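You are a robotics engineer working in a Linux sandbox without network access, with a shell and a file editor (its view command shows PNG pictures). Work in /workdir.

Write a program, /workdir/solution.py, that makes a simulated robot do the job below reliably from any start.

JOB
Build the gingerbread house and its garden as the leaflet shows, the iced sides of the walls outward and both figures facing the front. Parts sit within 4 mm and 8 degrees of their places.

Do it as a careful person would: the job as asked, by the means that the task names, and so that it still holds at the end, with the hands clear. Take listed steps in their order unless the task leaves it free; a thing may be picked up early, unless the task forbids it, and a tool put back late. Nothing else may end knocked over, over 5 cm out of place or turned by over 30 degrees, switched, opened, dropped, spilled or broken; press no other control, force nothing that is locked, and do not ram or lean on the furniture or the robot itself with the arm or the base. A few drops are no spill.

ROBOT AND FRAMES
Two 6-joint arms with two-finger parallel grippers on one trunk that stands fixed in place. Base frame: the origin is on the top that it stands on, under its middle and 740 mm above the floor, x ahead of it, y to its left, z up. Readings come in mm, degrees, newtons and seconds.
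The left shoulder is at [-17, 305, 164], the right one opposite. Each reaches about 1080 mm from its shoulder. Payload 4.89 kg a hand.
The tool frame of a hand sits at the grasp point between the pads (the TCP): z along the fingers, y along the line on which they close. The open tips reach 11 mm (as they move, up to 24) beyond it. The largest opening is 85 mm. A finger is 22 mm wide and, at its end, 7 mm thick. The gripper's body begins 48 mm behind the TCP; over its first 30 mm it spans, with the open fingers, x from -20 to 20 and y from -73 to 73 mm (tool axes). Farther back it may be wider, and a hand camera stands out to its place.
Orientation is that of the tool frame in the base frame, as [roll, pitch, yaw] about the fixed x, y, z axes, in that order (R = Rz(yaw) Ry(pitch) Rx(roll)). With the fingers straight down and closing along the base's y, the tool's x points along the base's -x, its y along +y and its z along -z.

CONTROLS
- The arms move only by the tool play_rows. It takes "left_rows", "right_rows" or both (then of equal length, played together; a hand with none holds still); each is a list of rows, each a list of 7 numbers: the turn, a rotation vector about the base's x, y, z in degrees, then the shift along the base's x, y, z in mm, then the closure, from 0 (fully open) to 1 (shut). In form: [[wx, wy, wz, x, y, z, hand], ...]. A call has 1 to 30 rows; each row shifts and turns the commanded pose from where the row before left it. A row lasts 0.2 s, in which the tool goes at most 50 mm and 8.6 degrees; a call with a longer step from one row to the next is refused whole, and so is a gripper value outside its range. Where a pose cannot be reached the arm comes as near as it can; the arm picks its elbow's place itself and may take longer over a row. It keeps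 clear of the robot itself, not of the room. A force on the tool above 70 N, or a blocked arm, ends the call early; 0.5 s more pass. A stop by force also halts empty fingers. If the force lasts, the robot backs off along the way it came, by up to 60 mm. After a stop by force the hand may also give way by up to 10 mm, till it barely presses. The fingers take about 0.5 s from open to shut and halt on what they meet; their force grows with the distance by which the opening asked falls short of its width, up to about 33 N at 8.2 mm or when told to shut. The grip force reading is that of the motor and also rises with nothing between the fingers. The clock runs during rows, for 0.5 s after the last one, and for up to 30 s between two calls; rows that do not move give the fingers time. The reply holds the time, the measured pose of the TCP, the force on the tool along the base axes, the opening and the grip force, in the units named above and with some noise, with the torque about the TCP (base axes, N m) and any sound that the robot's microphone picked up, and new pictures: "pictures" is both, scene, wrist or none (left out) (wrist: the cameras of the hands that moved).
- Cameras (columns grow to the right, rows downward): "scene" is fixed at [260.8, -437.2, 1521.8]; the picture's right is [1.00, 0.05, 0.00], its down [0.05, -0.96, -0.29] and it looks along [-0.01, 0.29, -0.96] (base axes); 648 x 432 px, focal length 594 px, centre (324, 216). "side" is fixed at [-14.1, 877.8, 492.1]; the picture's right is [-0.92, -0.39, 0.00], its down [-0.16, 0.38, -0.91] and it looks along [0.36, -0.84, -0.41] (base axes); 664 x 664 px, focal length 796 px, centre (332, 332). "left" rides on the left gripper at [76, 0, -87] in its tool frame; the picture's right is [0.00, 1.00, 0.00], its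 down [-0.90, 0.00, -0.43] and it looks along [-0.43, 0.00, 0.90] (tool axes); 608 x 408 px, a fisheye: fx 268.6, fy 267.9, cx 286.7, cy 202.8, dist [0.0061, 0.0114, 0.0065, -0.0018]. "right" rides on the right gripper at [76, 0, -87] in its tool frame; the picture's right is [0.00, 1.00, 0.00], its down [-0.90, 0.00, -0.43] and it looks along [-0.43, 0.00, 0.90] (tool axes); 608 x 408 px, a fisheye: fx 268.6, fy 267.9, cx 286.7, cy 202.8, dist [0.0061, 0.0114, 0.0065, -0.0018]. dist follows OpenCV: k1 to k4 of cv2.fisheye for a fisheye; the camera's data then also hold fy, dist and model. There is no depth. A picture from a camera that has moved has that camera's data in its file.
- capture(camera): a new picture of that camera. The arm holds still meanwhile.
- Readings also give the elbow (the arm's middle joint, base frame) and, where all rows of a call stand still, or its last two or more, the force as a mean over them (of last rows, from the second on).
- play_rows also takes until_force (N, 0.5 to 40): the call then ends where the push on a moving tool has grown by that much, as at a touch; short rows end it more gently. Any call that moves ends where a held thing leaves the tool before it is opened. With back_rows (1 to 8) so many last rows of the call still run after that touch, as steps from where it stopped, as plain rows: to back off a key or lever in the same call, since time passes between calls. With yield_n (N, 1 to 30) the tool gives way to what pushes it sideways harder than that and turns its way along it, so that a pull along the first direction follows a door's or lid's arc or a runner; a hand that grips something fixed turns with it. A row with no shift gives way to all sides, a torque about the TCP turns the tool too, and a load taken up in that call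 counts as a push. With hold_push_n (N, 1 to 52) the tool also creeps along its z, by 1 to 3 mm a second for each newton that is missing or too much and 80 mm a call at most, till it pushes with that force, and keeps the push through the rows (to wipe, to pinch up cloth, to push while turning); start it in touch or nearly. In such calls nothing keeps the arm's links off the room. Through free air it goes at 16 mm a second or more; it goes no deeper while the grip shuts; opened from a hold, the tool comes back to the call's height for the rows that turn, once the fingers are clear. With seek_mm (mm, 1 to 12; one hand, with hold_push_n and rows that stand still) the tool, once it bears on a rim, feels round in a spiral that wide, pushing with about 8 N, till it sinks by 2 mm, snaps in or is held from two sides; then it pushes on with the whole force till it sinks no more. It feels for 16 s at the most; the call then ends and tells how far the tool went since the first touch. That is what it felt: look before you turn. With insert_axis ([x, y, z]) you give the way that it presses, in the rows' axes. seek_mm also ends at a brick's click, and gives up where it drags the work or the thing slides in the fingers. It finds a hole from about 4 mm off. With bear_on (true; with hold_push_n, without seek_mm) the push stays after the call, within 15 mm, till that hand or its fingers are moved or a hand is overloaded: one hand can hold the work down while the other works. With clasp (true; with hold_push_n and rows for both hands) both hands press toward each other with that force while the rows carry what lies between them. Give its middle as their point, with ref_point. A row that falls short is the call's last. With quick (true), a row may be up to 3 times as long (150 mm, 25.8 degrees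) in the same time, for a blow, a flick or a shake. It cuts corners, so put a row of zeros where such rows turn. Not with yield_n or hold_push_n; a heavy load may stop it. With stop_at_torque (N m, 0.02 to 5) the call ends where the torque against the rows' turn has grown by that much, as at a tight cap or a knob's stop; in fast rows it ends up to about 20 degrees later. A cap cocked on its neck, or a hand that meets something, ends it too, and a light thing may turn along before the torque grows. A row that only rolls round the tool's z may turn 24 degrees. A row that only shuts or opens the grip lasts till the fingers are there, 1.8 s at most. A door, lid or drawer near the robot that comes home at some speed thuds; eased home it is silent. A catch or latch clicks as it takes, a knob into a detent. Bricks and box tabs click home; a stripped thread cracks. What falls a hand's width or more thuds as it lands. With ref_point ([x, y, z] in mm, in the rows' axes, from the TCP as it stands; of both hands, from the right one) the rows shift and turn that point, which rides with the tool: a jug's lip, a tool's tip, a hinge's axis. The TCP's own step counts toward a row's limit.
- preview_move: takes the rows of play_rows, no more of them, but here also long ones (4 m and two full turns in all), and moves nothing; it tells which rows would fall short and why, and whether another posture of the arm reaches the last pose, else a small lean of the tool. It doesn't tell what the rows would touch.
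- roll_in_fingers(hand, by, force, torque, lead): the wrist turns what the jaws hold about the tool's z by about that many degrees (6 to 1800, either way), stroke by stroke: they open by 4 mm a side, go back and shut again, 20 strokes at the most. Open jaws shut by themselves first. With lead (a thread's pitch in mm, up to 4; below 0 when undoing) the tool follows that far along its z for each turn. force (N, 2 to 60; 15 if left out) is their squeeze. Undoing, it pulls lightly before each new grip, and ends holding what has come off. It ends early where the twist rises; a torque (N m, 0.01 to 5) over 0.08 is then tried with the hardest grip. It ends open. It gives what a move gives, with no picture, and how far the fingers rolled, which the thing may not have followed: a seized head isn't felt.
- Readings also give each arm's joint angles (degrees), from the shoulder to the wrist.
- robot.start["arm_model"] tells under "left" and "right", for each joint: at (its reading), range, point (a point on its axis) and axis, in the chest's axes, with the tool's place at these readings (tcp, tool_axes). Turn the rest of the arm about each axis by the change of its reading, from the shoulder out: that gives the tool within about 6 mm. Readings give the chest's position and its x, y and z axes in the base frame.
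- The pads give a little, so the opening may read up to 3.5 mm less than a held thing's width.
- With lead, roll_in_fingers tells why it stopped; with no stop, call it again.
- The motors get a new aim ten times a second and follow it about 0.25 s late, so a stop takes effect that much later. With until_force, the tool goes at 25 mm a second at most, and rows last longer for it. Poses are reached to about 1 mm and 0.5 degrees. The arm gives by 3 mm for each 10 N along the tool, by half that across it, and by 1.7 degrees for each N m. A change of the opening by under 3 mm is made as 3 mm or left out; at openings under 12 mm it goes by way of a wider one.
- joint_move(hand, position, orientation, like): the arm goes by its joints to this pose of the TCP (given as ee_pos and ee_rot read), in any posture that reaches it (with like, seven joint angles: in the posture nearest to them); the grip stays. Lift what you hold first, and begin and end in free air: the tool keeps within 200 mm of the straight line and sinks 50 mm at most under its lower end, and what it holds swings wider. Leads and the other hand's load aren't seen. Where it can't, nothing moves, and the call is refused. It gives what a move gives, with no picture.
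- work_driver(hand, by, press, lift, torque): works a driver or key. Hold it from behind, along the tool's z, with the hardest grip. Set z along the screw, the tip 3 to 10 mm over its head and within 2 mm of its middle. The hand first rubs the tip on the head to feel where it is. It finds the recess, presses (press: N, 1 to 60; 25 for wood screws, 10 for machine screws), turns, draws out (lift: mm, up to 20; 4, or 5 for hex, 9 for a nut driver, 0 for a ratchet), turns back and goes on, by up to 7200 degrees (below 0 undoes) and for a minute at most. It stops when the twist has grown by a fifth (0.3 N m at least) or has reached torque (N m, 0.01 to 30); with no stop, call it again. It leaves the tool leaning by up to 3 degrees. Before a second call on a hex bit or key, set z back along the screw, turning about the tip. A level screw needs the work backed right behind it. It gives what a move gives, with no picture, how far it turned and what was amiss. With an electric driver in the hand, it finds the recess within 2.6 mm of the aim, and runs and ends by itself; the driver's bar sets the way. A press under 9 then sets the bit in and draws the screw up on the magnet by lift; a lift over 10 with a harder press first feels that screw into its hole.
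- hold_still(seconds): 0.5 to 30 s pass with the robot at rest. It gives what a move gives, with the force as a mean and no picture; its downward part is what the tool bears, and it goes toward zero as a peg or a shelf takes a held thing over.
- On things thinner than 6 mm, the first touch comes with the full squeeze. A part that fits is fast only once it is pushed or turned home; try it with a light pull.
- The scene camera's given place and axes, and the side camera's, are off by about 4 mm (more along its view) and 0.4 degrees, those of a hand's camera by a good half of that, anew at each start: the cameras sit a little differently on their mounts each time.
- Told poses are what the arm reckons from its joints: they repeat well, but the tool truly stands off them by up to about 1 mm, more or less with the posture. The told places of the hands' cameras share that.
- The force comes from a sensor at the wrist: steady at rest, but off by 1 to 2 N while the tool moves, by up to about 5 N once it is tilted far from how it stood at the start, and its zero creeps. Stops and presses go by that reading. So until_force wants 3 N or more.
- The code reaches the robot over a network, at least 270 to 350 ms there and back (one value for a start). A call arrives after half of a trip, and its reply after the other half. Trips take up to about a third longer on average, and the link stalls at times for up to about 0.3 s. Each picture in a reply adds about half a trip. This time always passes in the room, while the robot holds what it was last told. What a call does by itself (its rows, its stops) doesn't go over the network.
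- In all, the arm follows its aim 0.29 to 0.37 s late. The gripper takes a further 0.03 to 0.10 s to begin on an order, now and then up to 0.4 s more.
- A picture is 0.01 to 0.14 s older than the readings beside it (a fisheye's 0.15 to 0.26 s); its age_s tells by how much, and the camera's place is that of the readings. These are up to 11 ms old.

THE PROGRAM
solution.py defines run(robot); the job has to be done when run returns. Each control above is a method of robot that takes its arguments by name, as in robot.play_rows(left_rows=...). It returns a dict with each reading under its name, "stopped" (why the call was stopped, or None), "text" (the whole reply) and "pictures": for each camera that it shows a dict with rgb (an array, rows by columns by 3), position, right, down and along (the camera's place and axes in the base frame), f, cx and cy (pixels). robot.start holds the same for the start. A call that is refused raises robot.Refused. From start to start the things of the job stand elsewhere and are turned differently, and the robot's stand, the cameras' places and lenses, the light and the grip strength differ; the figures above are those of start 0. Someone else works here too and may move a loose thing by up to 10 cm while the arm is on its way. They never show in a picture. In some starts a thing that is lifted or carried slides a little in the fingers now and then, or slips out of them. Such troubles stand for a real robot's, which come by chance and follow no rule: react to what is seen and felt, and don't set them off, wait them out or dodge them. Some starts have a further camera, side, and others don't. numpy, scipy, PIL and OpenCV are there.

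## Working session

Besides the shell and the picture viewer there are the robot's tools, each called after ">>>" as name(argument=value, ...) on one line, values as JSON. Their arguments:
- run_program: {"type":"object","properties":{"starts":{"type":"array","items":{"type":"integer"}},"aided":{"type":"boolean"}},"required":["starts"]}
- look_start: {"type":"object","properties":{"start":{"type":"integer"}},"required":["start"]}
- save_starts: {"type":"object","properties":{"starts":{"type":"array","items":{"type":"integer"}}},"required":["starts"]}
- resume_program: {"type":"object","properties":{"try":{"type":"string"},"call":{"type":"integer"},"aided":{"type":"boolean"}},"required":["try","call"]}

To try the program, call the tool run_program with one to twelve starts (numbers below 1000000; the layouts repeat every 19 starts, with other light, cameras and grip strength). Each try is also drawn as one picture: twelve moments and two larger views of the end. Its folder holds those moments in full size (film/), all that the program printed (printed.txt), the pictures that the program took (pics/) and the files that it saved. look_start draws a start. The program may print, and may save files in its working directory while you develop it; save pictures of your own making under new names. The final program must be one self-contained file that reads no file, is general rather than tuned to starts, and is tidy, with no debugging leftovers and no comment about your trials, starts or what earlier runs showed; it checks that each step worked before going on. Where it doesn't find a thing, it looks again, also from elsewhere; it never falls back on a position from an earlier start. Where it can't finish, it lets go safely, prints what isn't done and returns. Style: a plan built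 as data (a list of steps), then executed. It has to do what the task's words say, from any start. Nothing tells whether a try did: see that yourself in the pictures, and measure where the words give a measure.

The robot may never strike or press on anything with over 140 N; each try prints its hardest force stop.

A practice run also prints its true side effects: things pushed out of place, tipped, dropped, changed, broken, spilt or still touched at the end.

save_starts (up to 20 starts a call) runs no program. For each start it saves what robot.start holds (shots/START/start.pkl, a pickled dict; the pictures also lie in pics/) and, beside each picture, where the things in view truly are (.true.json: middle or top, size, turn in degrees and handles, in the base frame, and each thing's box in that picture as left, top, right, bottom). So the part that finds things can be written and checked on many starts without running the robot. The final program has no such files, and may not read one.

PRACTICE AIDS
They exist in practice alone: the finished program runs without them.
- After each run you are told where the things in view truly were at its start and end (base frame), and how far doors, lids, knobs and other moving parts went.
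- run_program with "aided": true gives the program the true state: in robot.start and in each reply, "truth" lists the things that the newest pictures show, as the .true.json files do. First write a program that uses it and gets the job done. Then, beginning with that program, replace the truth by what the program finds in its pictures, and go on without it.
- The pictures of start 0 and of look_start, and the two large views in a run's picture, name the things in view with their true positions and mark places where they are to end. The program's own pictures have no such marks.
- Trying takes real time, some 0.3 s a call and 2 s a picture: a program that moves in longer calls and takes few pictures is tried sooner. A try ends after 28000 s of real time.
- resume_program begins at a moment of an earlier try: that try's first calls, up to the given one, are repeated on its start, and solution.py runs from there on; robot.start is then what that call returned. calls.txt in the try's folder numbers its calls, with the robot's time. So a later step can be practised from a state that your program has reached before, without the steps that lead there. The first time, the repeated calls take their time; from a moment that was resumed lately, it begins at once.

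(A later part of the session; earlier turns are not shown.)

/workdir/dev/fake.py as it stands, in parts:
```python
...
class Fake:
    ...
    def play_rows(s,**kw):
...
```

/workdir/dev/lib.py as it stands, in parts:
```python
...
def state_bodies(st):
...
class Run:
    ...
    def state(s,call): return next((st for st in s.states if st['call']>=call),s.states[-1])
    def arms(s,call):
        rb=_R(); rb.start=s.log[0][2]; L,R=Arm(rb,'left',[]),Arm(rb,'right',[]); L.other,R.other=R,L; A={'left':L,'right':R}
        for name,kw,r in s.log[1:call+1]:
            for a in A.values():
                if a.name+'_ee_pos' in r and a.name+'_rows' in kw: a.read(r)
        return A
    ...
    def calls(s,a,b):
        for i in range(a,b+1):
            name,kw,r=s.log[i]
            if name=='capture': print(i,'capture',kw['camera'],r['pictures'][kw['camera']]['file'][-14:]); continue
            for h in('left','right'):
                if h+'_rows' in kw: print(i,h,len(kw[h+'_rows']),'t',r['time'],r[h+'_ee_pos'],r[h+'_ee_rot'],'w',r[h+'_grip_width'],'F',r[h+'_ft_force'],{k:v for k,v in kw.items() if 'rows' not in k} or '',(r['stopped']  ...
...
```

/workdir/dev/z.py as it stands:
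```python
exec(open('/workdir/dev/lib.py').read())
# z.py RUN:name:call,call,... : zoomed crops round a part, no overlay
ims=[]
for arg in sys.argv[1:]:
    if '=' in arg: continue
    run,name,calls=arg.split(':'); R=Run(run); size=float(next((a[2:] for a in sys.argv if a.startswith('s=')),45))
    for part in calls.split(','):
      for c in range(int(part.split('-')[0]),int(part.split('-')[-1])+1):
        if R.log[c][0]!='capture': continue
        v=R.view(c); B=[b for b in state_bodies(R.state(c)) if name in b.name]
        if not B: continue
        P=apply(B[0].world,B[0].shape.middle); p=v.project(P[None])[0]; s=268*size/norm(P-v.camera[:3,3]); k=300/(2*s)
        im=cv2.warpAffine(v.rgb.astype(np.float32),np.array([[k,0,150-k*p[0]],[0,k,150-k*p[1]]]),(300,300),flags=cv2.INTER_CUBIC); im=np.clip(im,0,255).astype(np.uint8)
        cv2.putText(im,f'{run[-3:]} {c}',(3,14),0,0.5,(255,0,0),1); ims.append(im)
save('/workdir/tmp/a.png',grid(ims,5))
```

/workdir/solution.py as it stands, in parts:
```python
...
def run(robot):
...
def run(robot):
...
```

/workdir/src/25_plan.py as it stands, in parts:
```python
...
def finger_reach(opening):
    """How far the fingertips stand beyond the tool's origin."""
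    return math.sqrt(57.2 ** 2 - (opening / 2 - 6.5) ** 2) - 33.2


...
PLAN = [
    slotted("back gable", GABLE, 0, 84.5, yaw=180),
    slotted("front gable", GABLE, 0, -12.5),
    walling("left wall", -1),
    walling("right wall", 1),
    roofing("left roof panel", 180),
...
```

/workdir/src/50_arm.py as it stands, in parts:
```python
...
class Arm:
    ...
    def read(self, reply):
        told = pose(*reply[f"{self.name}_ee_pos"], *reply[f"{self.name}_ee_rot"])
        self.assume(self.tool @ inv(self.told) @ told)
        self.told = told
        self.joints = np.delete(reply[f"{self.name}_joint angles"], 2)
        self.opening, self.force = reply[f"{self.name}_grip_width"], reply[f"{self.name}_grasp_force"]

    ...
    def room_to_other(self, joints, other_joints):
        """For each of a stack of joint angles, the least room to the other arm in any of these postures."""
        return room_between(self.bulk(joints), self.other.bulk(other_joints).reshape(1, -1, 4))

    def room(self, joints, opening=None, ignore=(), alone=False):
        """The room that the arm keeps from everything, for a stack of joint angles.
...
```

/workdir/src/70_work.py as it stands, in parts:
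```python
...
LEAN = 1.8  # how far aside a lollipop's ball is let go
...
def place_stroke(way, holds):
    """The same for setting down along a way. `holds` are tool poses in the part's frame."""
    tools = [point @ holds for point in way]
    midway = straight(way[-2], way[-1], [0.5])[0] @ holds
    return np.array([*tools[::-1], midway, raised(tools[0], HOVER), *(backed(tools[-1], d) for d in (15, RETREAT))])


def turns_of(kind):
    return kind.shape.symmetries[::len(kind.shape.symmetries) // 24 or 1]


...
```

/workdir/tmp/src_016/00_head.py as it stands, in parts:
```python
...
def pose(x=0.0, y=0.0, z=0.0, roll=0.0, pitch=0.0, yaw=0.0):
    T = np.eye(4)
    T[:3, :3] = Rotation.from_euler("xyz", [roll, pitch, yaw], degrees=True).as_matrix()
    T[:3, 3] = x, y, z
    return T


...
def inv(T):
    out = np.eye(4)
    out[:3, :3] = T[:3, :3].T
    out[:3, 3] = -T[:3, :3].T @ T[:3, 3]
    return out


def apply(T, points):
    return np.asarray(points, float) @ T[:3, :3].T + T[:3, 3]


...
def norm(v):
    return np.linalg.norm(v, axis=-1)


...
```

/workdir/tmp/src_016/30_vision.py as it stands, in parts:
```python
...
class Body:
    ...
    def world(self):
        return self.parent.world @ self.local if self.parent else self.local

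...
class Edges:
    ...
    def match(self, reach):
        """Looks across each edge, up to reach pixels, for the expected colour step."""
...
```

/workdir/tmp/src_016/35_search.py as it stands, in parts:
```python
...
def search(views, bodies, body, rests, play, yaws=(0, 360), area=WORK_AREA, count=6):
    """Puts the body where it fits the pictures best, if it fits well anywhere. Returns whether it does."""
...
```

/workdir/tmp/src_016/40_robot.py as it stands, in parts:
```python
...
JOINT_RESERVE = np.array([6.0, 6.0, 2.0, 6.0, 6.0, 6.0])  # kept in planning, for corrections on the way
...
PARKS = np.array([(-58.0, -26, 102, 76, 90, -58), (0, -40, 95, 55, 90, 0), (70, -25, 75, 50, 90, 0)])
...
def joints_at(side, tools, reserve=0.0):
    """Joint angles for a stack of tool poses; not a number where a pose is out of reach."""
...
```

```bash
cd /workdir; cat > tmp/q.py <<'E'
exec(open('/workdir/dev/lib.py').read())
R=Run('019_start42'); c=352+6
for c in (358,381):
  B=state_bodies(R.state(c)); A=R.arms(c); bd=next(b for b in B if b.name=='board'); step=PLAN[10]; arm=A['left']; arm.obstacles=B
  part=[b for b in B if 'pointed' in b.name and b.world[1,3]>300][0]
  for hold in (pose(z=86.9)@pose(roll=180,yaw=180),):
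    stroke=place_stroke(bd.world@step.way,(turns_of(step.kind)@hold[None][:,None]).reshape(-1,4,4))
    J=joints_at(1,stroke,JOINT_RESERVE).reshape(len(stroke),-1,6); print(J[:,0].round(1)); print(J[:,1].round(1)[0])
    for load in (None,part):
        arm.load=load
        if load: arm.seat.local=np.eye(4); part.parent=arm.seat; part.local=inv(hold)
        print([arm.room(st,16,[part],alone=True).round(1) for st in J])
        print([np.max([arm.room_to_other(st,p) for p in PARKS],0).round(1) for st in J])
E
OMP_NUM_THREADS=1 python3 tmp/q.py
```

```text
[[  61.    -7.4  136.   128.5   89.9 -115.8]
 [  61.   -13.8  129.4  115.4   89.9 -115.8]
 [  61.   -11.   132.9  121.7   89.9 -115.8]
 [  61.   -15.3  127.   111.5   89.9 -115.8]
 [  61.    -9.1  134.6  125.4   89.9 -115.8]
 [  61.   -12.1  131.7  119.5   89.9 -115.8]]
[ 61.   -7.4 136.  128.5  89.9  64.2]
[array([3.1, 3.1]), array([30., 30.]), array([30., 30.]), array([30., 30.]), array([18.1, 18.1]), array([30., 30.])]
[array([231.3, 231.3]), array([189.9, 189.9]), array([209.5, 209.5]), array([178.5, 178.5]), array([221.2, 221.2]), array([202.3, 202.3])]
[array([3.1, 3.1]), array([3.3, 3.3]), array([2.4, 2.4]), array([13.1, 13.1]), array([5.2, 9. ]), array([0.6, 0.6])]
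[array([231.3, 231.3]), array([189.9, 189.9]), array([209.5, 209.5]), array([178.5, 178.5]), array([221.2, 221.2]), array([202.3, 202.3])]
[[  61.    -7.4  136.   128.5   89.9 -115.8]
 [  61.   -13.8  129.4  115.4   89.9 -115.8]
 [  61.   -11.   132.9  121.7   89.9 -115.8]
 [  61.   -15.3  127.   111.5   89.9 -115.8]
 [  61.    -9.1  134.6  125.4   89.9 -115.8]
 [  61.   -12.1  131.7  119.5   89.9 -115.8]]
[ 61.   -7.4 136.  128.5  89.9  64.2]
[array([3.1, 3.1]), array([30., 30.]), array([30., 30.]), array([30., 30.]), array([18.1, 18.1]), array([30., 30.])]
[array([231.3, 231.3]), array([189.9, 189.9]), array([209.5, 209.5]), array([178.5, 178.5]), array([221.2, 221.2]), array([202.3, 202.3])]
[array([3.1, 3.1]), array([3.3, 3.3]), array([2.4, 2.4]), array([13.1, 13.1]), array([5.2, 9. ]), array([0.6, 0.6])]
[array([231.3, 231.3]), array([189.9, 189.9]), array([209.5, 209.5]), array([178.5, 178.5]), array([221.2, 221.2]), array([202.3, 202.3])]
```

```bash
cd /workdir; sed -n '194,232p' runs/019_start42/log.txt | grep -v -E "^\S+ \S+ \S+ {5,}[a-z]+ .*\[.*\]$" | sed -E 's/stopped in row ([0-9]+).*got/row \1/; s/ cpu.*//' | cut -c1-220; python3 dev/grips.py 019 lolli | cut -c1-250 | grep -E "start46|46" | head; cat dev/grips.py
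```

```text
[282 p114 t744]    grip 6.5 -> 6.7 1.7
[284 p114 t748]    grip 6.45 -> 6.7 3.1
[291 p116 t771]    fit 2 board 0.71/1014 [ 0.5  0.8  0.  -0.  -0.   0. ]; wall 0.82/17 ; gable 0.18/236 ; roof panel 0.91/1120 ; candy stick 0.40/32 
[291 p116 t771]    held doubt [-1.2  0.3  0.9 -0.3 -0.5  0.2] w 6.7 3.0 on board [107.6  49.7  48.9   0.5  -0.4 -90.3]
[292 p116 t777]    felt [0.6, -0.1, 0.7]
[294 p118 t777]    fit 2 board 0.69/1004 [-0.1  0.   0.   0.  -0.  -0. ]; wall 0.64/39 ; gable 0.13/285 ; roof panel 0.90/1043 
[294 p118 t777]    held  [-0.   0.   0.1  0.  -0.2 -0. ] w 6.7 2.8 on board [107.9  52.1  27.8   0.1  -0.2 -89.8]
[295 p118 t782]    stopped: row 7 [0.5, -0.2, 0.6]
[297 p120 t782]    fit 2 board 0.70/996 [ 0.  0. -0. -0.  0.  0.]; wall 0.68/45 ; gable 0.14/296 ; roof panel 0.89/1030 
[297 p120 t782]    held doubt [-0.3  0.  -0.1 -0.1 -0.2  0. ] w 6.7 2.4 on board [108.1  51.2  19.2   0.2  -0.4 -89.8]
[298 p120 t788]    felt [0.2, -0.3, 0.2]
[299 p120 t790]    stopped: row 8 [0.0, 0.2, 0.5]
[301 p122 t790]    fit 2 board 0.72/979 [ 0.2 -0.1 -0.  -0.  -0.  -0. ]; wall 0.71/45 ; gable 0.15/296 ; roof panel 0.89/1009 
[301 p122 t790]    held doubt [-1.2 -0.  -1.3  0.1 -0.3 -0.1] w 6.7 2.9 on board [107.6  51.5  22.3  -0.2  -0.3 -90.2]
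[302 p122 t796]    felt [0.3, 0.1, 0.0]
[303 p122 t798]    stopped: row 9 [0.1, -0.1, 0.8]
[305 p124 t798]    fit 2 board 0.69/986 [ 0. -0.  0.  0.  0. -0.]; wall 0.63/44 ; gable 0.16/298 ; roof panel 0.89/997 
[305 p124 t798]    held doubt [-0.5 -0.  -0.1  0.  -0.3 -0. ] w 6.7 2.9 on board [107.6  51.1  19.8   0.1  -0.3 -90.1]
[306 p124 t804]    felt [0.3, 0.0, 0.1]
[306 p124 t804] SETBACK the forked tree half does not go into its place
[307 p124 t808]    felt [0.5, 0.5, 0.2]
[319 p127 t837] survey lost []
[319 p127 t837] STEP right forked tree half 1
[325 p129 t862]    fit 2 board 0.83/1465 [-0.7  0.9  0.   0.  -0.  -0. ]; wall 0.75/18 ; gable 0.08/280 ; roof panel 0.89/2462 ; candy stick 0.58/111 
[325 p129 t862]    held doubt [ 1.8  0.1 -1.2  0.3  1.3 -0.2] w 6.7 3.0 on board [108.4  48.2  51.2  -0.6   1.7  90.2]
[326 p129 t868]    felt [0.0, -0.3, 0.9]
[328 p131 t868]    fit 2 board 0.78/1287 [ 0.1 -0.2 -0.   0.   0.   0.1]; gable 0.55/20 ; wall 0.68/50 ; gable 0.08/277 ; roof panel 0.88/2488 
[328 p131 t868]    held  [-0.1  0.   0.2 -0.   0.1 -0.1] w 6.7 2.7 on board [108.2  52.3  27.6   0.1  -0.1  90.3]
[329 p131 t874]    felt [-0.2, 0.5, 3.7]
[331 p133 t874]    fit 2 board 0.78/1201 [-0.1  0.  -0.  -0.   0.   0. ]; gable 0.57/23 ; wall 0.70/64 ; gable 0.09/274 ; roof panel 0.87/2357 
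[331 p133 t874]    held  [-0.2  0.   0.1 -0.   0.3 -0.1] w 6.7 3.1 on board [107.7  52.   12.2   0.1   0.1  89.9]
[335 p135 t881]    fit 2 board 0.82/1391 [ 0.   0.1  0.   0.  -0.  -0. ]; forked tree half 0.74/277 [ 0.9  0.3 -0.8  0.3  0.2  0.1]; gable 0.59/15 ; wall 0.80/17 ; gable 0.08/280 ; roof panel 0.89/2450 
[335 p135 t881]   placed right forked tree half off by [ 0.9  0.3 -0.8  0.3  0.2  0.1]
import glob,re,sys,collections
S=collections.defaultdict(list)
for d in sorted(glob.glob(f'/workdir/runs/{sys.argv[1]}_*')):
    cur=None
    if not glob.glob(d+'/log.txt'): continue
    for l in open(d+'/log.txt'):
        m=re.search(r'pick (left|right) ([a-z ]+) \[.*grip (\d) tilt (\d+)',l)
        if m: cur=[]; S[m[2].replace('orange ','').replace('purple ','')+' g'+m[3]].append(cur)
        m=re.search(r'grip ([\d.]+) -> ([\d.]+) ([\d.]+)',l)
        if m and cur is not None: cur.append(f'{m[1]}>{m[2]}/{m[3]}')
for k in sorted(S):
    if re.search(sys.argv[2],k): print(k,':',' | '.join(' '.join(c) for c in S[k] if c)[:1100])
```

```bash
cd /workdir; python3 dev/grips.py 019 lolli; awk '/STEP purple/{p=1} /STEP left fence/{p=0} p' runs/019_start46/log.txt | grep -v -E "^\S+ \S+ \S+ {7,}[a-z]+ " | grep -v -E " fit |lead" | sed -E 's/stopped in row ([0-9]+).*got/row \1/; s/ cpu.*//' | cut -c1-200
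```

```text
lollipop g0 : 19.5>20.5/0.7 19.0>20.5/1.9 18.0>18.4/1.4 17.5>17.9/2.8 | 19.5>20.3/1.9 19.0>20.3/3.0 | 19.5>20.3/1.7 19.0>20.3/2.0 | 19.5>20.0/0.6 19.0>20.0/1.2 18.5>20.0/2.1 | 19.5>20.3/0.9 19.0>20.3/1.8 18.5>20.0/2.9 | 19.5>20.3/0.7 19.0>20.3/1.1 18.5>20.0/0.9 18.0>19.6/2.6 | 19.5>20.9/1.3 19.0>20.0/1.4 18.5>20.0/2.7 | 19.0>19.7/0.7 18.5>19.7/1.9 18.0>19.7/2.4 | 19.5>20.0/1.3 19.0>19.6/3.1 | 19.5>20.8/0.9 19.0>20.4/3.0 | 19.5>20.4/1.1 19.0>20.4/2.3 | 19.5>20.0/0.9 19.0>20.0/1.9 18.5>19.6/3.1 | 19.5>20.0/2.0 | 19.5>20.4/1.6 19.0>20.4/2.6 | 19.5>20.4/2.0 | 19.5>20.0/0.6 19.0>19.6/2.0 | 18.5>19.2/2.0 | 19.0>19.5/1.4 18.5>19.5/1.8 18.0>18.7/2.8 | 19.0>19.5/1.1 18.5>19.5/2.5 | 19.5>20.4/2.1 | 18.5>18.8/0.7 18.0>18.8/0.7 17.5>18.4/2.4 | 19.5>20.8/2.2 21.7>20.8/2.3 | 19.5>20.8/1.3 18.5>19.7/1.3 18.0>19.7/2.1 | 19.5>20.8/1.5 19.0>20.0/1.3 18.5>20.0/1.9 18.0>20.0/3.7
lollipop g1 : 19.5>20.5/2.2 | 19.5>21.2/4.3 21.7>21.2/3.8 | 19.5>21.2/2.9 | 19.5>20.9/1.5 19.0>20.0/1.7 18.5>20.0/2.2 | 19.5>20.3/2.4 | 19.5>20.3/0.6 19.0>19.6/2.1 | 19.5>21.3/4.0 21.7>21.3/3.7 | 19.5>20.3/1.3 19.0>20.3/0.9 18.5>20.0/2.6 | 19.5>20.3/1.0 19.0>20.3/1.3 18.5>20.0/2.6 | 19.5>20.3/1.2 19.0>20.3/2.3 | 19.5>21.2/2.9 | 19.5>20.3/1.3 18.5>19.1/2.2 | 19.5>20.0/1.6 19.0>20.0/2.6 | 19.5>20.1/1.6 19.0>20.1/2.6 | 19.5>20.3/1.5 19.0>19.2/0.9 18.5>19.2/2.0 | 19.5>19.9/1.3 19.0>19.9/2.4 | 19.5>20.7/2.8 21.7>20.7/2.7 | 19.5>21.2/4.1 | 19.5>20.4/1.8 19.0>20.0/3.1
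lollipop g2 : 19.5>21.2/4.1 | 19.5>20.7/3.4 21.7>20.7/3.6 | 19.5>20.3/1.5 19.0>20.0/0.9 18.5>19.5/1.1 18.0>19.2/2.7 | 19.5>21.2/4.5 21.7>21.2/3.5 | 19.5>21.6/3.6 21.7>21.6/3.1
[447 p175 t1133] STEP purple lollipop 0
[451 p177 t1144]   inspected purple lollipop [ 223.7 -206.8   17.3   81.     0.1 -155.3] -> [ 223.8 -208.6   18.7   89.2    0.4 -154.3]
[451 p177 t1144]   chose purple lollipop [349.2 148.5  59.7   0.1   0.1  10. ] cost 13.2
[451 p177 t1144]   pick right purple lollipop [ 223.8 -208.6   18.7   89.2    0.4 -154.3] grip 2 tilt 26 tool in part [  -1.    20.5    4.1 -120.4   37.1  149.4]
[458 p179 t1163]    felt [-0.3, -0.4, 0.0]
[459 p179 t1165]    stopped: stopped in row 3 (right hand): the held thing left the tool; the commanded pose is now the measured one [-0.5, -0.1, 0.4]
[459 p179 t1165]    grip 19.5 -> 20.3 1.5
[461 p179 t1169]    stopped: stopped in row 3 (right hand): the held thing left the tool; the commanded pose is now the measured one [-0.5, -0.3, 0.0]
[461 p179 t1169]    grip 19.0 -> 20.0 0.9
[463 p179 t1172]    stopped: stopped in row 3 (right hand): the held thing left the tool; the commanded pose is now the measured one [-0.4, -0.2, 0.9]
[463 p179 t1172]    grip 18.5 -> 19.5 1.1
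[465 p179 t1176]    stopped: stopped in row 3 (right hand): the held thing left the tool; the commanded pose is now the measured one [-0.4, -0.4, 0.3]
[465 p179 t1176]    grip 18.0 -> 19.2 2.7
[473 p182 t1198]    held doubt [stem] True 3 turned 5.4 w 19.2 2.9 on board [108.7 -33.2 101.6   4.    3.8 176.8]
[474 p182 t1204]    felt [0.4, -1.4, 1.4]
[476 p184 t1204]    held  [-0.1  0.1  0.2  0.  -0.   0. ] w 19.2 2.7 on board [107.8 -33.8  79.    0.1  -0.2 179.9]
[477 p184 t1209]    felt [-0.1, -1.5, 1.0]
[479 p186 t1209]    held  [-0.1  0.1  0.1 -0.   0.   0. ] w 19.2 3.1 on board [107.9 -33.8  58.6   0.2  -0.2 179.9]
[480 p186 t1214]    felt [-0.3, -0.9, 0.9]
[486 p188 t1222]   LEAN purple lollipop r 5.8 z 0.0 0.48/94 2
[486 p188 t1222]   placed purple lollipop off by [ 2.7  5.1  0.  -7.2  3.8  0. ]
[486 p188 t1222] STEP purple lollipop 1
[486 p188 t1222]   chose purple lollipop [349.8 148.9  59.8   0.1   0.1  10.1] cost 2.3
[486 p188 t1222]   pick left purple lollipop [351.6 154.4  59.8  -7.1   3.8   9.9] grip 0 tilt 0 tool in part [ -1.1  -2.   16.2 179.5  -8.   64.9]
[496 p190 t1276]    felt [0.7, -0.8, 1.1]
[501 p190 t1284]    grip 18.5 -> 19.2 2.0
[509 p193 t1310]    held doubt [stem] True 3 turned 0.1 w 19.2 2.1 on board [ 108.6  -35.4  102.7    0.1    0.2 -120.9]
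[510 p193 t1315]    felt [0.8, 0.1, 0.9]
[512 p195 t1315]    held  [-0.1  0.1 -0.  -0.  -0.  -0. ] w 19.2 1.9 on board [ 107.3  -34.    79.8    0.     0.1 -119.8]
[513 p195 t1320]    felt [0.7, -0.5, 1.2]
[515 p197 t1320]    held  [-0.1  0.  -0.  -0.  -0.  -0. ] w 19.2 2.0 on board [ 108.7  -34.1   59.4    0.     0.1 -119.8]
[516 p197 t1324]    felt [1.1, -0.9, 0.6]
[522 p199 t1332]   LEAN purple lollipop r 4.6 z 0.0 0.57/81 2
[522 p199 t1332]   placed purple lollipop off by [-2.9  3.5  0.  -4.9 -4.1  0. ]
[522 p199 t1332] STEP purple lollipop 2
[522 p199 t1332]   chose purple lollipop [350.4 149.   59.8   0.1   0.1  10.2] cost 2.3
[522 p199 t1332]   pick left purple lollipop [346.8 151.9  59.8  -4.8  -4.1  10.3] grip 0 tilt 0 tool in part [   1.2   -1.4   16.3 -179.4   -6.3  124.8]
[529 p201 t1373]    felt [0.6, -1.0, 1.1]
[532 p201 t1379]    grip 19.0 -> 19.5 1.4
[534 p201 t1382]    grip 18.5 -> 19.5 1.8
[536 p201 t1386]    grip 18.0 -> 18.7 2.8
[544 p204 t1409]    held doubt [stem] True 3 turned 1.5 w 18.7 2.5 on board [ 107.8  -33.6  102.9   -0.8    1.6 -179.7]
[545 p204 t1415]    felt [1.0, -1.4, 1.0]
[547 p206 t1415]    held  [-0. -0. -0.  0. -0.  0.] w 18.7 3.0 on board [ 108.1  -34.2   80.2    0.1   -0.2 -179.7]
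[548 p206 t1420]    felt [1.3, -1.0, 1.0]
[550 p208 t1420]    held  [-0.1  0.  -0.   0.  -0.   0. ] w 18.7 2.2 on board [108.2 -33.9  58.6   0.1  -0.1 179.8]
[551 p208 t1424]    felt [1.4, -0.8, 0.6]
[557 p210 t1432]   LEAN purple lollipop r 4.1 z 0.0 0.48/71 2
[557 p210 t1432]   placed purple lollipop off by [-1.1 -3.9  0.   5.5 -1.5  0. ]
```

```bash
cd /workdir; ls runs/019_start46 | head -20; ls runs/019_start46/film | head -3; grep -l -i broken -r runs/*/*.txt | head; tail -5 runs/019_start46/printed.txt; head -5 runs/019_start46/calls.txt; ls dev; cat notes* NOTES* 2>/dev/null | head -40
```

```text
calls.txt
film
film.png
log.txt
pics
printed.txt
rec.pkl
solution.py
states.pkl
00_0s.png
01_85s.png
02_139s.png
right fence: the fence does not sit in the fingers as it did
right fence: the fence does not sit in the fingers as it did
right fence: the fence does not sit in the fingers as it did
The house and its garden are built.
1 2.0 s play_rows
2 4.6 s play_rows
3 7.5 s play_rows
4 9.0 s play_rows
5 9.4 s capture
a1.py
a10.py
a11.py
a2.py
a3.py
a4.py
a5.py
a6.py
a7.py
a8.py
a9.py
base.py
bias.py
boardfit.py
build.sh
c.py
calib0.py
costs.py
d1.py
d2.py
d3.py
d4.py
d5.py
d6.py
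d7.py
d8.py
d9.py
e1.py
e2.py
ed.py
exp1.py
exp2.py
explore1.py
explore2.py
fake.py
fit2.py
g.py
g2.py
g3.py
grips.py
h.py
insp.py
kin0.py
l.sh
ld.py
lh.py
lib.py
lk.py
lolli.py
lolli2.py
lolli3.py
lolli4.py
lolli5.py
lp.py
lr.py
lt.py
man.py
nv.py
p1.py
prev0.py
rec.py
ri.py
rl.py
rl2.py
rs.py
s.py
s2.py
shares.py
short.py
short2.py
short3.py
show.sh
sum.py
survey0.py
t1.py
t10.py
t11.py
t12.py
t13.py
t14.py
t15.py
t16.py
t17.py
t18.py
t19.py
t2.py
t3.py
t4.py
t5.py
t6.py
t7.py
t8.py
t9.py
t_held.py
t_lean.py
track.py
util.py
v.py
v2.py
why.py
z.py
```

```bash
cd /workdir; cat > dev/lg.py <<'E'
import glob,re,sys
for d in sorted(glob.glob(f'/workdir/runs/{sys.argv[1]}_*')):
    if not glob.glob(d+'/log.txt'): continue
    S={'orange':[], 'purple':[]}; cur=None
    for l in open(d+'/log.txt'):
        m=re.search(r'pick (left|right) ([a-z ]+) \[.*grip (\d) tilt (\d+)',l)
        if m:
            cur=None
            if 'lolli' in m[2]: cur=[f'{m[1][0].upper()}g{m[3]}t{m[4]}']; S[m[2].split()[0]].append(cur)
        if cur is None: continue
        m=re.search(r'grip ([\d.]+) -> ([\d.]+) ([\d.]+)',l)
        if m and float(m[1])<21: cur.append(f'{m[2]}/{m[3]}')
        m=re.search(r'LEAN (\w+) lollipop r ([\d.]+)',l)
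        if m and S[m[1]]: S[m[1]][-1].append('r'+m[2])
        if 'placed table' in l: cur.append('TAB')
        if 'slipped' in l: cur.append('SLIP')
    for k in S: print(d[-2:],k[0],' | '.join(' '.join(c) for c in S[k]))
E
python3 dev/lg.py 019
```

```text
38 o Lg1t50 20.5/2.2 r1.7
38 p Rg1t60 21.2/4.3 r5.4 | Lg0t0 20.5/0.7 20.5/1.9 18.4/1.4 17.9/2.8 r0.6
39 o Lg1t50 21.2/2.9 TAB | Lg1t50 20.9/1.5 20.0/1.7 20.0/2.2 r3.1
39 p Lg1t30 20.3/2.4 TAB | Lg1t40 20.3/0.6 19.6/2.1 r4.3
40 o Lg0t10 20.3/1.9 20.3/3.0 r2.2
40 p Rg1t40 21.3/4.0 r5.1 | Rg0t0 20.3/1.7 20.3/2.0 r2.7
41 o Lg1t30 20.3/1.3 20.3/0.9 20.0/2.6 r5.9 | Lg0t0 20.0/0.6 20.0/1.2 20.0/2.1 r2.1 r2.5 r3.6
41 p Rg1t30 20.3/1.0 20.3/1.3 20.0/2.6 r4.2 | Lg0t0 20.3/0.9 20.3/1.8 20.0/2.9 r4.2 r5.0 | Lg0t0 20.3/0.7 20.3/1.1 20.0/0.9 19.6/2.6 r2.2 r2.0
42 o 
42 p 
43 o Lg1t50 20.3/1.2 20.3/2.3 r4.9 | Lg0t0 20.9/1.3 20.0/1.4 20.0/2.7 r3.0
43 p Rg1t40 21.2/2.9 TAB | Rg1t40 20.3/1.3 19.1/2.2 r5.3 | Rg0t10 19.7/0.7 19.7/1.9 19.7/2.4 r1.8
44 o Lg0t10 20.0/1.3 19.6/3.1 r1.8 r5.4 | Lg0t0 20.0/0.9 20.0/1.9 19.6/3.1 r5.5 | Lg0t10 20.0/2.0 r2.1 r2.2 r5.3 | Lg0t0 20.0/0.6 19.6/2.0 r3.8 r3.5
44 p Rg1t60 20.0/1.6 20.0/2.6 r3.9 | Rg0t0 20.8/0.9 20.4/3.0 r4.8 | Rg0t0 20.4/1.1 20.4/2.3 r4.3 r5.5 | Rg0t10 20.4/1.6 20.4/2.6 r5.4 | Rg0t0 20.4/2.0 r2.7 r2.7
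45 o Rg2t37 21.2/4.1 TAB | Lg1t30 20.1/1.6 20.1/2.6 r3.0
45 p Rg2t49 20.7/3.4 r3.8
46 o Lg1t50 20.3/1.5 19.2/0.9 19.2/2.0 r3.7 | Lg0t0 19.5/1.1 19.5/2.5 r2.5 r3.3
46 p Rg2t26 20.3/1.5 20.0/0.9 19.5/1.1 19.2/2.7 r5.8 | Lg0t0 19.2/2.0 r4.6 | Lg0t0 19.5/1.4 19.5/1.8 18.7/2.8 r4.1 r1.1
47 o Lg1t50 19.9/1.3 19.9/2.4 r1.7
47 p Rg1t30 20.7/2.8 r1.6
48 o Lg1t40 21.2/4.1 TAB | Lg1t40 20.4/1.8 20.0/3.1 r3.9 | Lg0t10 18.8/0.7 18.8/0.7 18.4/2.4 r2.2 r2.2
48 p Rg2t48 21.2/4.5 r4.9 | Rg0t0 20.4/2.1 r1.5 r2.3
49 o Lg0t0 20.8/2.2 r2.3 | Lg0t0 20.8/1.5 20.0/1.3 20.0/1.9 20.0/3.7 r2.8 r3.4
49 p Rg2t26 21.6/3.6 r5.6 | Rg0t0 20.8/1.3 19.7/1.3 19.7/2.1 r2.1 r1.5
```

```bash
cd /workdir; cat > tmp/q.py <<'E'
import pickle,glob,re,collections
C=collections.Counter()
for d in sorted(glob.glob('/workdir/runs/01[5-9]_*')):
    try: log=pickle.load(open(d+'/rec.pkl','rb'))
    except Exception as e: continue
    for i,(n,kw,r) in enumerate(log):
        for l in r.get('text','').splitlines():
            k=re.sub(r'[-\d.]+','#',l.split(':')[0])
            if not re.match(r'(time|left_|right_|chest|left joints|right joints|stopped)',k): C[l[:90] if len(C)<30 else k]+=1
        for k in r:
            if 'sound' in k: print(d[-11:],i,r[k])
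print(C.most_common(20))
E
python3 tmp/q.py | cut -c1-1500; cat > tmp/q.py <<'E'
exec(open('/workdir/dev/lib.py').read())
R=Run('019_start46'); R.calls(457,486)
E
python3 tmp/q.py | grep -v capture | cut -c1-170
```

```text
[('taken', 5470), ('head pan, tilt: [-2.5, 62.7]', 758), ('head pan, tilt: [12.3, 64.2]', 568), ('head pan, tilt: [13.4, 66.2]', 466), ('head pan, tilt: [14.0, 66.7]', 346), ('head pan, tilt: [2.0, 60.5]', 199), ('right hand out of reach, approached as far as the arm can: row 1 (row 1: the arm would mee', 57), ('head pan, tilt: [16.4, 61.4]', 21), ('heard: thud', 2), ('right hand out of reach, approached as far as the arm can: row 6 (row 6: the arm would mee', 1), ('right hand out of reach, approached as far as the arm can: row 29 (row 29: the arm would m', 1), ('right hand out of reach, approached as far as the arm can: row 10 (row 10: the arm would m', 1)]
457 right 6 t 1160.2 [210.8, -195.8, 71.3] [170.2, -23.5, -15.9] w 28.9 F [-0.3, -0.5, 0.3]  
458 right 10 t 1163.2 [222.7, -205.3, 38.6] [169.7, -23.7, -16.3] w 28.9 F [-0.3, -0.4, 0.0] {'until_force': 4.0} 
459 right 3 t 1165.1 [222.7, -205.2, 38.7] [169.7, -23.7, -16.3] w 20.3 F [-0.5, -0.1, 0.4]  stopped in row 3 (right hand):
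460 right 3 t 1166.8 [222.6, -205.2, 38.6] [169.7, -23.7, -16.3] w 28.1 F [-0.4, -0.1, 0.0]  
461 right 3 t 1168.8 [222.6, -205.2, 38.7] [169.7, -23.7, -16.3] w 20.0 F [-0.5, -0.3, 0.0]  stopped in row 3 (right hand):
462 right 3 t 1170.5 [222.6, -205.2, 38.6] [169.7, -23.7, -16.3] w 28.9 F [-0.4, -0.2, 0.6]  
463 right 3 t 1172.5 [222.6, -205.1, 38.7] [169.7, -23.7, -16.3] w 19.5 F [-0.4, -0.2, 0.9]  stopped in row 3 (right hand):
464 right 3 t 1174.2 [222.6, -205.1, 38.7] [169.7, -23.7, -16.3] w 28.3 F [-0.4, 0.1, 0.2]  
465 right 3 t 1176.4 [222.6, -205.1, 38.7] [169.7, -23.7, -16.3] w 19.2 F [-0.4, -0.4, 0.3]  stopped in row 3 (right hand):
466 right 8 t 1178.9 [222.4, -205.1, 73.5] [169.7, -23.7, -16.3] w 19.2 F [0.2, -0.3, -0.3]  
467 right 20 t 1184.0 [353.6, 129.2, 107.5] [-123.7, 35.1, -22.4] w 19.2 F [-0.2, -1.5, 1.4]  
469 left 13 t 1188.3 [304.7, 148.8, 195.5] [179.8, 45.6, -180.0] w 29.9 F [0.4, 0.3, 0.4]  
471 left 30 t 1196.1 [336.3, 269.6, 173.5] [111.9, -0.9, -28.7] w 29.9 F [0.8, -2.2, -1.1]  
472 left 4 t 1197.8 [332.1, 267.7, 136.5] [112.2, -1.0, -28.7] w 29.9 F [1.4, -2.2, -1.3]  
474 right 11 t 1203.8 [354.0, 128.2, 83.6] [-121.8, 40.5, -18.0] w 19.2 F [0.4, -1.4, 1.4] {'until_force': 4.0} 
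477 right 9 t 1209.0 [354.4, 128.2, 63.1] [-121.9, 40.5, -18.0] w 19.2 F [-0.1, -1.5, 1.0] {'until_force': 4.0} 
480 right 6 t 1213.7 [354.3, 129.0, 63.1] [-121.9, 40.5, -18.0] w 19.2 F [-0.3, -0.9, 0.9] {'until_force': 4.0} 
481 right 3 t 1215.2 [354.2, 129.0, 63.1] [-121.5, 40.0, -17.8] w 21.6 F [0.1, -1.0, 1.3]  
482 right 3 t 1217.3 [354.2, 129.0, 63.0] [-121.5, 40.0, -17.8] w 25.5 F [0.2, -1.0, 1.1]  
483 right 3 t 1218.8 [354.2, 129.0, 63.0] [-121.5, 40.0, -17.8] w 28.9 F [-0.4, -0.9, 1.1]  
484 right 9 t 1221.5 [356.2, 87.7, 81.0] [-121.5, 40.0, -17.8] w 28.9 F [0.2, -0.8, 0.8]  
```

```bash
cd /workdir; cat > dev/leans.py <<'E'
exec(open('/workdir/dev/lib.py').read())
import re
for d in sorted(glob.glob(f'/workdir/runs/{sys.argv[1]}_*')):
    R=Run(d.split('/')[-1]); out={'orange':[],'purple':[]}; lines=open(d+'/log.txt').read().splitlines(); t0={}
    for k,l in enumerate(lines):
        m=re.match(r'\[(\d+) p\d+ t(\d+)\].*LEAN (\w+) lollipop r ([\d.]+) z \S+ (\S+) (\d)',l)
        if not m: continue
        c=int(m[1]); st=[s for s in R.states if s['call']==c][-1]; bd=next(T for n,T,p in st['bodies'] if n=='board'); T=next(T for n,T,p in st['bodies'] if n.startswith(m[3]))
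        off=(inv(bd)@T)[:2,3]-[108*(1 if m[3]=='purple' else -1),-34]
        new='placed' in lines[k+1]
        if new: t0[m[3]]=int(m[2])
        out[m[3]].append(('| ' if new else '+%ds '%(int(m[2])-t0[m[3]]))+'(%.1f,%.1f)'%tuple(off))
    for k in out: print(d[-2:],k[0],*out[k])
E
OMP_NUM_THREADS=1 python3 dev/leans.py 019
```

```text
38 o | (-0.3,1.6)
38 p | (5.1,1.5) | (0.1,0.6)
39 o | (1.5,2.8) +624s (2.3,3.3)
39 p | (2.6,3.3) +208s (2.9,3.1)
40 o | (-1.9,1.2) +451s (-1.3,0.6)
40 p | (-2.8,4.3) | (1.7,-2.1) +272s (1.1,-1.8)
41 o | (-5.3,2.7) | (2.1,0.5) +302s (2.1,0.4) +471s (2.4,0.4) +648s (3.6,0.6)
41 p | (-2.1,3.6) +223s (-2.2,4.0) | (2.5,3.4) +69s (3.0,4.0) | (2.2,0.3) +70s (2.0,0.3)
42 o
42 p
43 o | (4.9,-0.2) | (-2.8,-1.2) +472s (-3.0,-1.0)
43 p | (5.3,-0.7) | (1.7,0.5) +209s (1.0,0.0)
44 o | (0.6,1.7) +363s (-0.0,3.1) +603s (1.7,5.1) | (5.4,1.0) | (2.0,-0.6) +60s (2.2,-0.6) +322s (2.9,-4.4) | (-3.7,-0.8) +61s (-3.5,-0.1)
44 p | (-3.9,0.4) +273s (-5.0,0.3) | (3.1,-3.6) | (2.4,-3.6) +313s (3.2,-4.5) | (3.8,3.9) | (0.6,-2.6) +229s (0.5,-2.6)
45 o | (-1.8,2.3) +267s (-2.3,3.3)
45 p | (1.5,3.5) +208s (1.3,3.4)
46 o | (1.4,-3.4) +636s (2.5,-4.5) | (0.9,-2.3) +56s (1.5,-3.0)
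46 p | (2.7,5.1) | (-2.9,3.5) | (-1.1,-3.9) +490s (-0.1,-1.1)
47 o | (1.6,-0.5) +324s (1.5,-0.2)
47 p | (-1.6,-0.0) +263s (-1.9,-0.4)
48 o | (-3.8,0.9) +717s (-5.2,1.9) | (1.1,1.9) +61s (2.0,1.1)
48 p | (-4.9,0.9) | (-1.5,0.5) +733s (-2.2,0.5)
49 o | (2.2,0.5) +546s (5.0,0.8) | (2.6,1.1) +58s (3.2,0.9)
49 p | (0.2,5.6) | (2.1,0.3) +498s (1.4,-0.4)
```

```bash
cd /workdir; cp solution.py tmp/solution_019.py; printf 'def run(robot):\n    robot.hold_still(seconds=0.5)\n' > solution.py
```

```text
(no output)
```

>>> resume_program(try="019_start46", call=486)

```text
start 46: the program ran to its end; ended at 1224 s after 1 calls; force stops 0; side effects: gb lolly1 broken; picture: runs/020_start46/film.png
truly, at the start (base frame, mm): iced house board middle [238.0, 163.0, 13.0], turned 10.0 degrees; gingerbread gable middle [347.0, 393.0, 60.0], turned -90.0 degrees; gingerbread gable middle [344.0, -91.0, 60.0], turned -87.0 degrees; gingerbread wall middle [301.0, 371.0, 36.0], turned -90.0 degrees; gingerbread wall middle [297.0, -72.0, 36.0], turned -87.0 degrees; forked tree half middle [301.0, 455.0, 38.0], turned -90.0 degrees; forked tree half middle [301.0, -156.0, 38.0], turned -87.0 degrees; pointed tree half middle [347.0, 505.0, 46.0], turned -90.0 degrees; pointed tree half middle [350.0, -203.0, 46.0], turned -87.0 degrees; gingerbread man middle [301.0, 517.0, 40.0], turned -90.0 degrees; snowman biscuit middle [305.0, -218.0, 41.0], turned -87.0 degrees; biscuit fence middle [197.0, 501.0, 26.0], turned -90.0 degrees; biscuit fence middle [200.0, -208.0, 26.0], turned -87.0 degrees; gingerbread roof panel middle [193.0, 389.0, 20.0], turned -90.0 degrees; lollipop middle [266.0, 524.0, 18.0], turned -161.0 degrees; gingerbread roof panel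 middle [190.0, -96.0, 20.0], turned -87.0 degrees
truly, at the end (base frame, mm): iced house board middle [238.0, 163.0, 13.0], turned 10.0 degrees; gingerbread gable middle [223.0, 246.0, 64.0], turned -170.0 degrees; gingerbread gable middle [241.0, 150.0, 64.0], turned 10.0 degrees; gingerbread wall middle [186.0, 190.0, 40.0], turned -80.0 degrees; gingerbread wall middle [278.0, 206.0, 40.0], turned 100.0 degrees; forked tree half middle [122.0, 195.0, 42.0], turned -80.0 degrees; forked tree half middle [335.0, 233.0, 42.0], turned 100.0 degrees; pointed tree half middle [122.0, 195.0, 50.0], turned -170.0 degrees; pointed tree half middle [336.0, 233.0, 50.0], turned -170.0 degrees; gingerbread man middle [214.0, 100.0, 44.0], turned 11.0 degrees; snowman biscuit middle [288.0, 113.0, 45.0], turned 10.0 degrees; biscuit fence middle [197.0, 501.0, 26.0], turned -90.0 degrees; biscuit fence middle [200.0, -208.0, 26.0], turned -87.0 degrees; gingerbread roof panel middle [269.0, 204.0, 100.0], turned 100.0 degrees; lollipop middle [139.0, 109.0, 41.0], turned 67.0 degrees; gingerbread roof panel middle [196.0, 193.0, 100.0], turned -80.0 degrees
```

>>> resume_program(try="019_start46", call=462)

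```text
start 46: the program ran to its end; ended at 1172 s after 1 calls; force stops 0; side effects: gb fence1 is still touched; picture: runs/021_start46/film.png
truly, at the start (base frame, mm): iced house board middle [238.0, 163.0, 13.0], turned 10.0 degrees; gingerbread gable middle [347.0, 393.0, 60.0], turned -90.0 degrees; gingerbread gable middle [344.0, -91.0, 60.0], turned -87.0 degrees; gingerbread wall middle [301.0, 371.0, 36.0], turned -90.0 degrees; gingerbread wall middle [297.0, -72.0, 36.0], turned -87.0 degrees; forked tree half middle [301.0, 455.0, 38.0], turned -90.0 degrees; forked tree half middle [301.0, -156.0, 38.0], turned -87.0 degrees; pointed tree half middle [347.0, 505.0, 46.0], turned -90.0 degrees; pointed tree half middle [350.0, -203.0, 46.0], turned -87.0 degrees; gingerbread man middle [301.0, 517.0, 40.0], turned -90.0 degrees; snowman biscuit middle [305.0, -218.0, 41.0], turned -87.0 degrees; biscuit fence middle [197.0, 501.0, 26.0], turned -90.0 degrees; biscuit fence middle [200.0, -208.0, 26.0], turned -87.0 degrees; gingerbread roof panel middle [193.0, 389.0, 20.0], turned -90.0 degrees; lollipop middle [266.0, 524.0, 18.0], turned -161.0 degrees; gingerbread roof panel middle [190.0, -96.0, 20.0], turned -87.0 degrees
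truly, at the end (base frame, mm): iced house board middle [238.0, 163.0, 13.0], turned 10.0 degrees; gingerbread gable middle [223.0, 246.0, 64.0], turned -170.0 degrees; gingerbread gable middle [241.0, 150.0, 64.0], turned 10.0 degrees; gingerbread wall middle [186.0, 190.0, 40.0], turned -80.0 degrees; gingerbread wall middle [278.0, 206.0, 40.0], turned 100.0 degrees; forked tree half middle [122.0, 195.0, 42.0], turned -80.0 degrees; forked tree half middle [335.0, 233.0, 42.0], turned 100.0 degrees; pointed tree half middle [122.0, 195.0, 50.0], turned -170.0 degrees; pointed tree half middle [336.0, 233.0, 50.0], turned -170.0 degrees; gingerbread man middle [214.0, 100.0, 44.0], turned 11.0 degrees; snowman biscuit middle [288.0, 113.0, 45.0], turned 10.0 degrees; biscuit fence middle [197.0, 501.0, 26.0], turned -90.0 degrees; biscuit fence middle [200.0, -208.0, 26.0], turned -87.0 degrees; gingerbread roof panel middle [269.0, 204.0, 100.0], turned 100.0 degrees; lollipop middle [139.0, 109.0, 41.0], turned 67.0 degrees; gingerbread roof panel middle [196.0, 193.0, 100.0], turned -80.0 degrees
```

```bash
cd /workdir; OMP_NUM_THREADS=1 python3 dev/z.py 019_start46:purple:449-476 s=45
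```

```text
(no output)
```

View /workdir/tmp/a.png

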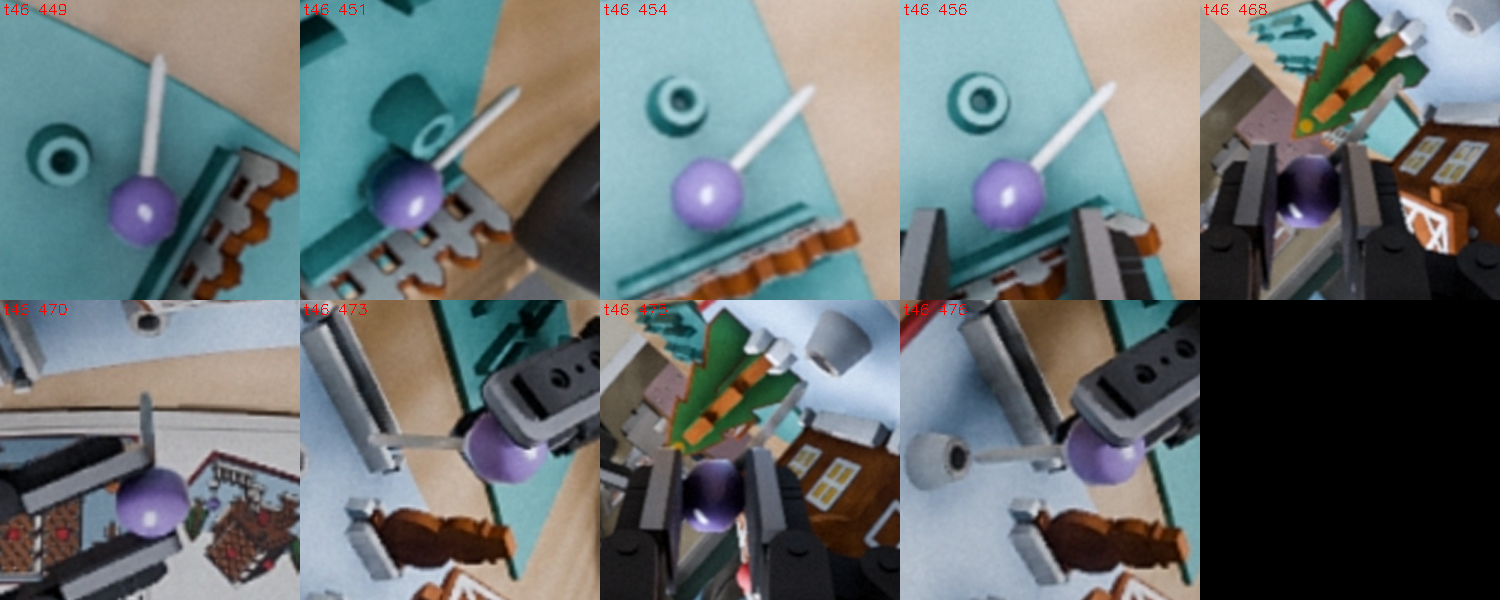

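```bash
cd /workdir; cat > dev/replay.py <<'E'
import pickle,sys
log=pickle.load(open(f'/workdir/runs/{sys.argv[1]}/rec.pkl','rb')); a,b=map(int,sys.argv[2:4])
calls=[kw for n,kw,r in log[a+1:b+1] if n=='play_rows']
open('/workdir/solution.py','w').write(f'CALLS={calls!r}\ndef run(robot):\n    for kw in CALLS:\n        r=robot.play_rows(**kw); h="left" if "left_rows" in kw else "right"\n        print(r[h+"_ee_pos"],r[h+"_grip_width"],r[h+"_grasp_force"],(r["stopped"] or "")[:60])\n')
E
python3 dev/replay.py 019_start46 462 466
```

```text
(no output)
```

>>> resume_program(try="019_start46", call=462)

```text
start 46: the program ran to its end; ended at 1179 s after 4 calls; force stops 0; side effects: gb lolly1 broken; gb lolly1 is still touched; picture: runs/022_start46/film.png
truly, at the start (base frame, mm): iced house board middle [238.0, 163.0, 13.0], turned 10.0 degrees; gingerbread gable middle [347.0, 393.0, 60.0], turned -90.0 degrees; gingerbread gable middle [344.0, -91.0, 60.0], turned -87.0 degrees; gingerbread wall middle [301.0, 371.0, 36.0], turned -90.0 degrees; gingerbread wall middle [297.0, -72.0, 36.0], turned -87.0 degrees; forked tree half middle [301.0, 455.0, 38.0], turned -90.0 degrees; forked tree half middle [301.0, -156.0, 38.0], turned -87.0 degrees; pointed tree half middle [347.0, 505.0, 46.0], turned -90.0 degrees; pointed tree half middle [350.0, -203.0, 46.0], turned -87.0 degrees; gingerbread man middle [301.0, 517.0, 40.0], turned -90.0 degrees; snowman biscuit middle [305.0, -218.0, 41.0], turned -87.0 degrees; biscuit fence middle [197.0, 501.0, 26.0], turned -90.0 degrees; biscuit fence middle [200.0, -208.0, 26.0], turned -87.0 degrees; gingerbread roof panel middle [193.0, 389.0, 20.0], turned -90.0 degrees; lollipop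 middle [266.0, 524.0, 18.0], turned -161.0 degrees; gingerbread roof panel middle [190.0, -96.0, 20.0], turned -87.0 degrees
truly, at the end (base frame, mm): iced house board middle [238.0, 163.0, 13.0], turned 10.0 degrees; gingerbread gable middle [223.0, 246.0, 64.0], turned -170.0 degrees; gingerbread gable middle [241.0, 150.0, 64.0], turned 10.0 degrees; gingerbread wall middle [186.0, 190.0, 40.0], turned -80.0 degrees; gingerbread wall middle [278.0, 206.0, 40.0], turned 100.0 degrees; forked tree half middle [122.0, 195.0, 42.0], turned -80.0 degrees; forked tree half middle [335.0, 233.0, 42.0], turned 100.0 degrees; pointed tree half middle [122.0, 195.0, 50.0], turned -170.0 degrees; pointed tree half middle [336.0, 233.0, 50.0], turned -170.0 degrees; gingerbread man middle [214.0, 100.0, 44.0], turned 11.0 degrees; snowman biscuit middle [288.0, 113.0, 45.0], turned 10.0 degrees; biscuit fence middle [197.0, 501.0, 26.0], turned -90.0 degrees; biscuit fence middle [200.0, -208.0, 26.0], turned -87.0 degrees; gingerbread roof panel middle [269.0, 204.0, 100.0], turned 100.0 degrees; lollipop middle [139.0, 109.0, 41.0], turned 67.0 degrees; gingerbread roof panel middle [196.0, 193.0, 100.0], turned -80.0 degrees
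[222.4, -205.1, 38.5] 19.5 0.8 stopped in row 3 (right hand): the held thing left the tool;
[222.4, -205.1, 38.5] 28.3 0.1 
[222.4, -205.1, 38.5] 19.2 3.0 stopped in row 3 (right hand): the held thing left the tool;
[222.6, -205.0, 73.7] 19.2 2.9
```

```bash
cd /workdir; cat > tmp/q.py <<'E'
exec(open('/workdir/dev/lib.py').read())
import re
for d in sorted(glob.glob('/workdir/runs/01[69]_*')):
  if not glob.glob(d+'/log.txt'): continue
  for l in open(d+'/log.txt'):
    m=re.search(r'pick (\w+) (\w+) lollipop.*grip (\d) tilt (\d+) tool in part \[(.*)\]',l)
    if m and m[3]=='2':
        H=pose(*map(float,m[5].split())); S=apply(inv(H),np.c_[np.zeros((40,2)),np.linspace(-10,-47,40)])
        out=[]
        for w in (21,19):
            tip=finger_reach(w); lo=np.array([-11,w/2,tip-38]); hi=np.array([11,w/2+7,tip]); P=S*[1,1,1]; P[:,1]=np.abs(P[:,1])
            out.append(round(norm(np.maximum(np.maximum(lo-P,P-hi),0)).min()-2.3,1))
        print(d[-11:],m[2],m[4],'askew %.2f'%abs(H[2,1]),out,'ball in tool',inv(H)[:3,3].round(1),'stem dir',(-inv(H)[:3,2]).round(2))
E
OMP_NUM_THREADS=1 python3 tmp/q.py
```

```text
016_start20 orange 48 askew 0.46 [np.float64(3.2), np.float64(2.5)] ball in tool [-6.5  0.1 19.9] stem dir [-0.59  0.46 -0.66]
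016_start23 orange 49 askew 0.36 [np.float64(5.3), np.float64(4.4)] ball in tool [ 6.5 -0.1 19.9] stem dir [-0.58 -0.36  0.73]
016_start26 orange 26 askew 0.71 [np.float64(-0.7), np.float64(-1.3)] ball in tool [ 6.5 -0.  19.9] stem dir [-0.58 -0.71  0.39]
016_start26 purple 0 askew 0.76 [np.float64(1.1), np.float64(0.5)] ball in tool [ 6.5  0.1 19.9] stem dir [ 0.65 -0.76  0.01]
019_start45 orange 37 askew 0.82 [np.float64(-1.3), np.float64(-1.8)] ball in tool [ 6.5 -0.  19.9] stem dir [-0.4  -0.82  0.4 ]
019_start45 purple 49 askew 0.75 [np.float64(-0.8), np.float64(-1.3)] ball in tool [-6.5 -0.  19.9] stem dir [ 0.52 -0.75  0.41]
019_start46 purple 26 askew 0.69 [np.float64(-0.4), np.float64(-1.0)] ball in tool [-6.5  0.  19.9] stem dir [0.6  0.69 0.4 ]
019_start48 purple 48 askew 0.61 [np.float64(1.7), np.float64(1.0)] ball in tool [-6.5  0.  19.8] stem dir [ 0.57 -0.61  0.55]
019_start49 purple 26 askew 0.50 [np.float64(0.8), np.float64(0.1)] ball in tool [ 6.5 -0.  19.8] stem dir [-0.78 -0.5   0.38]
```

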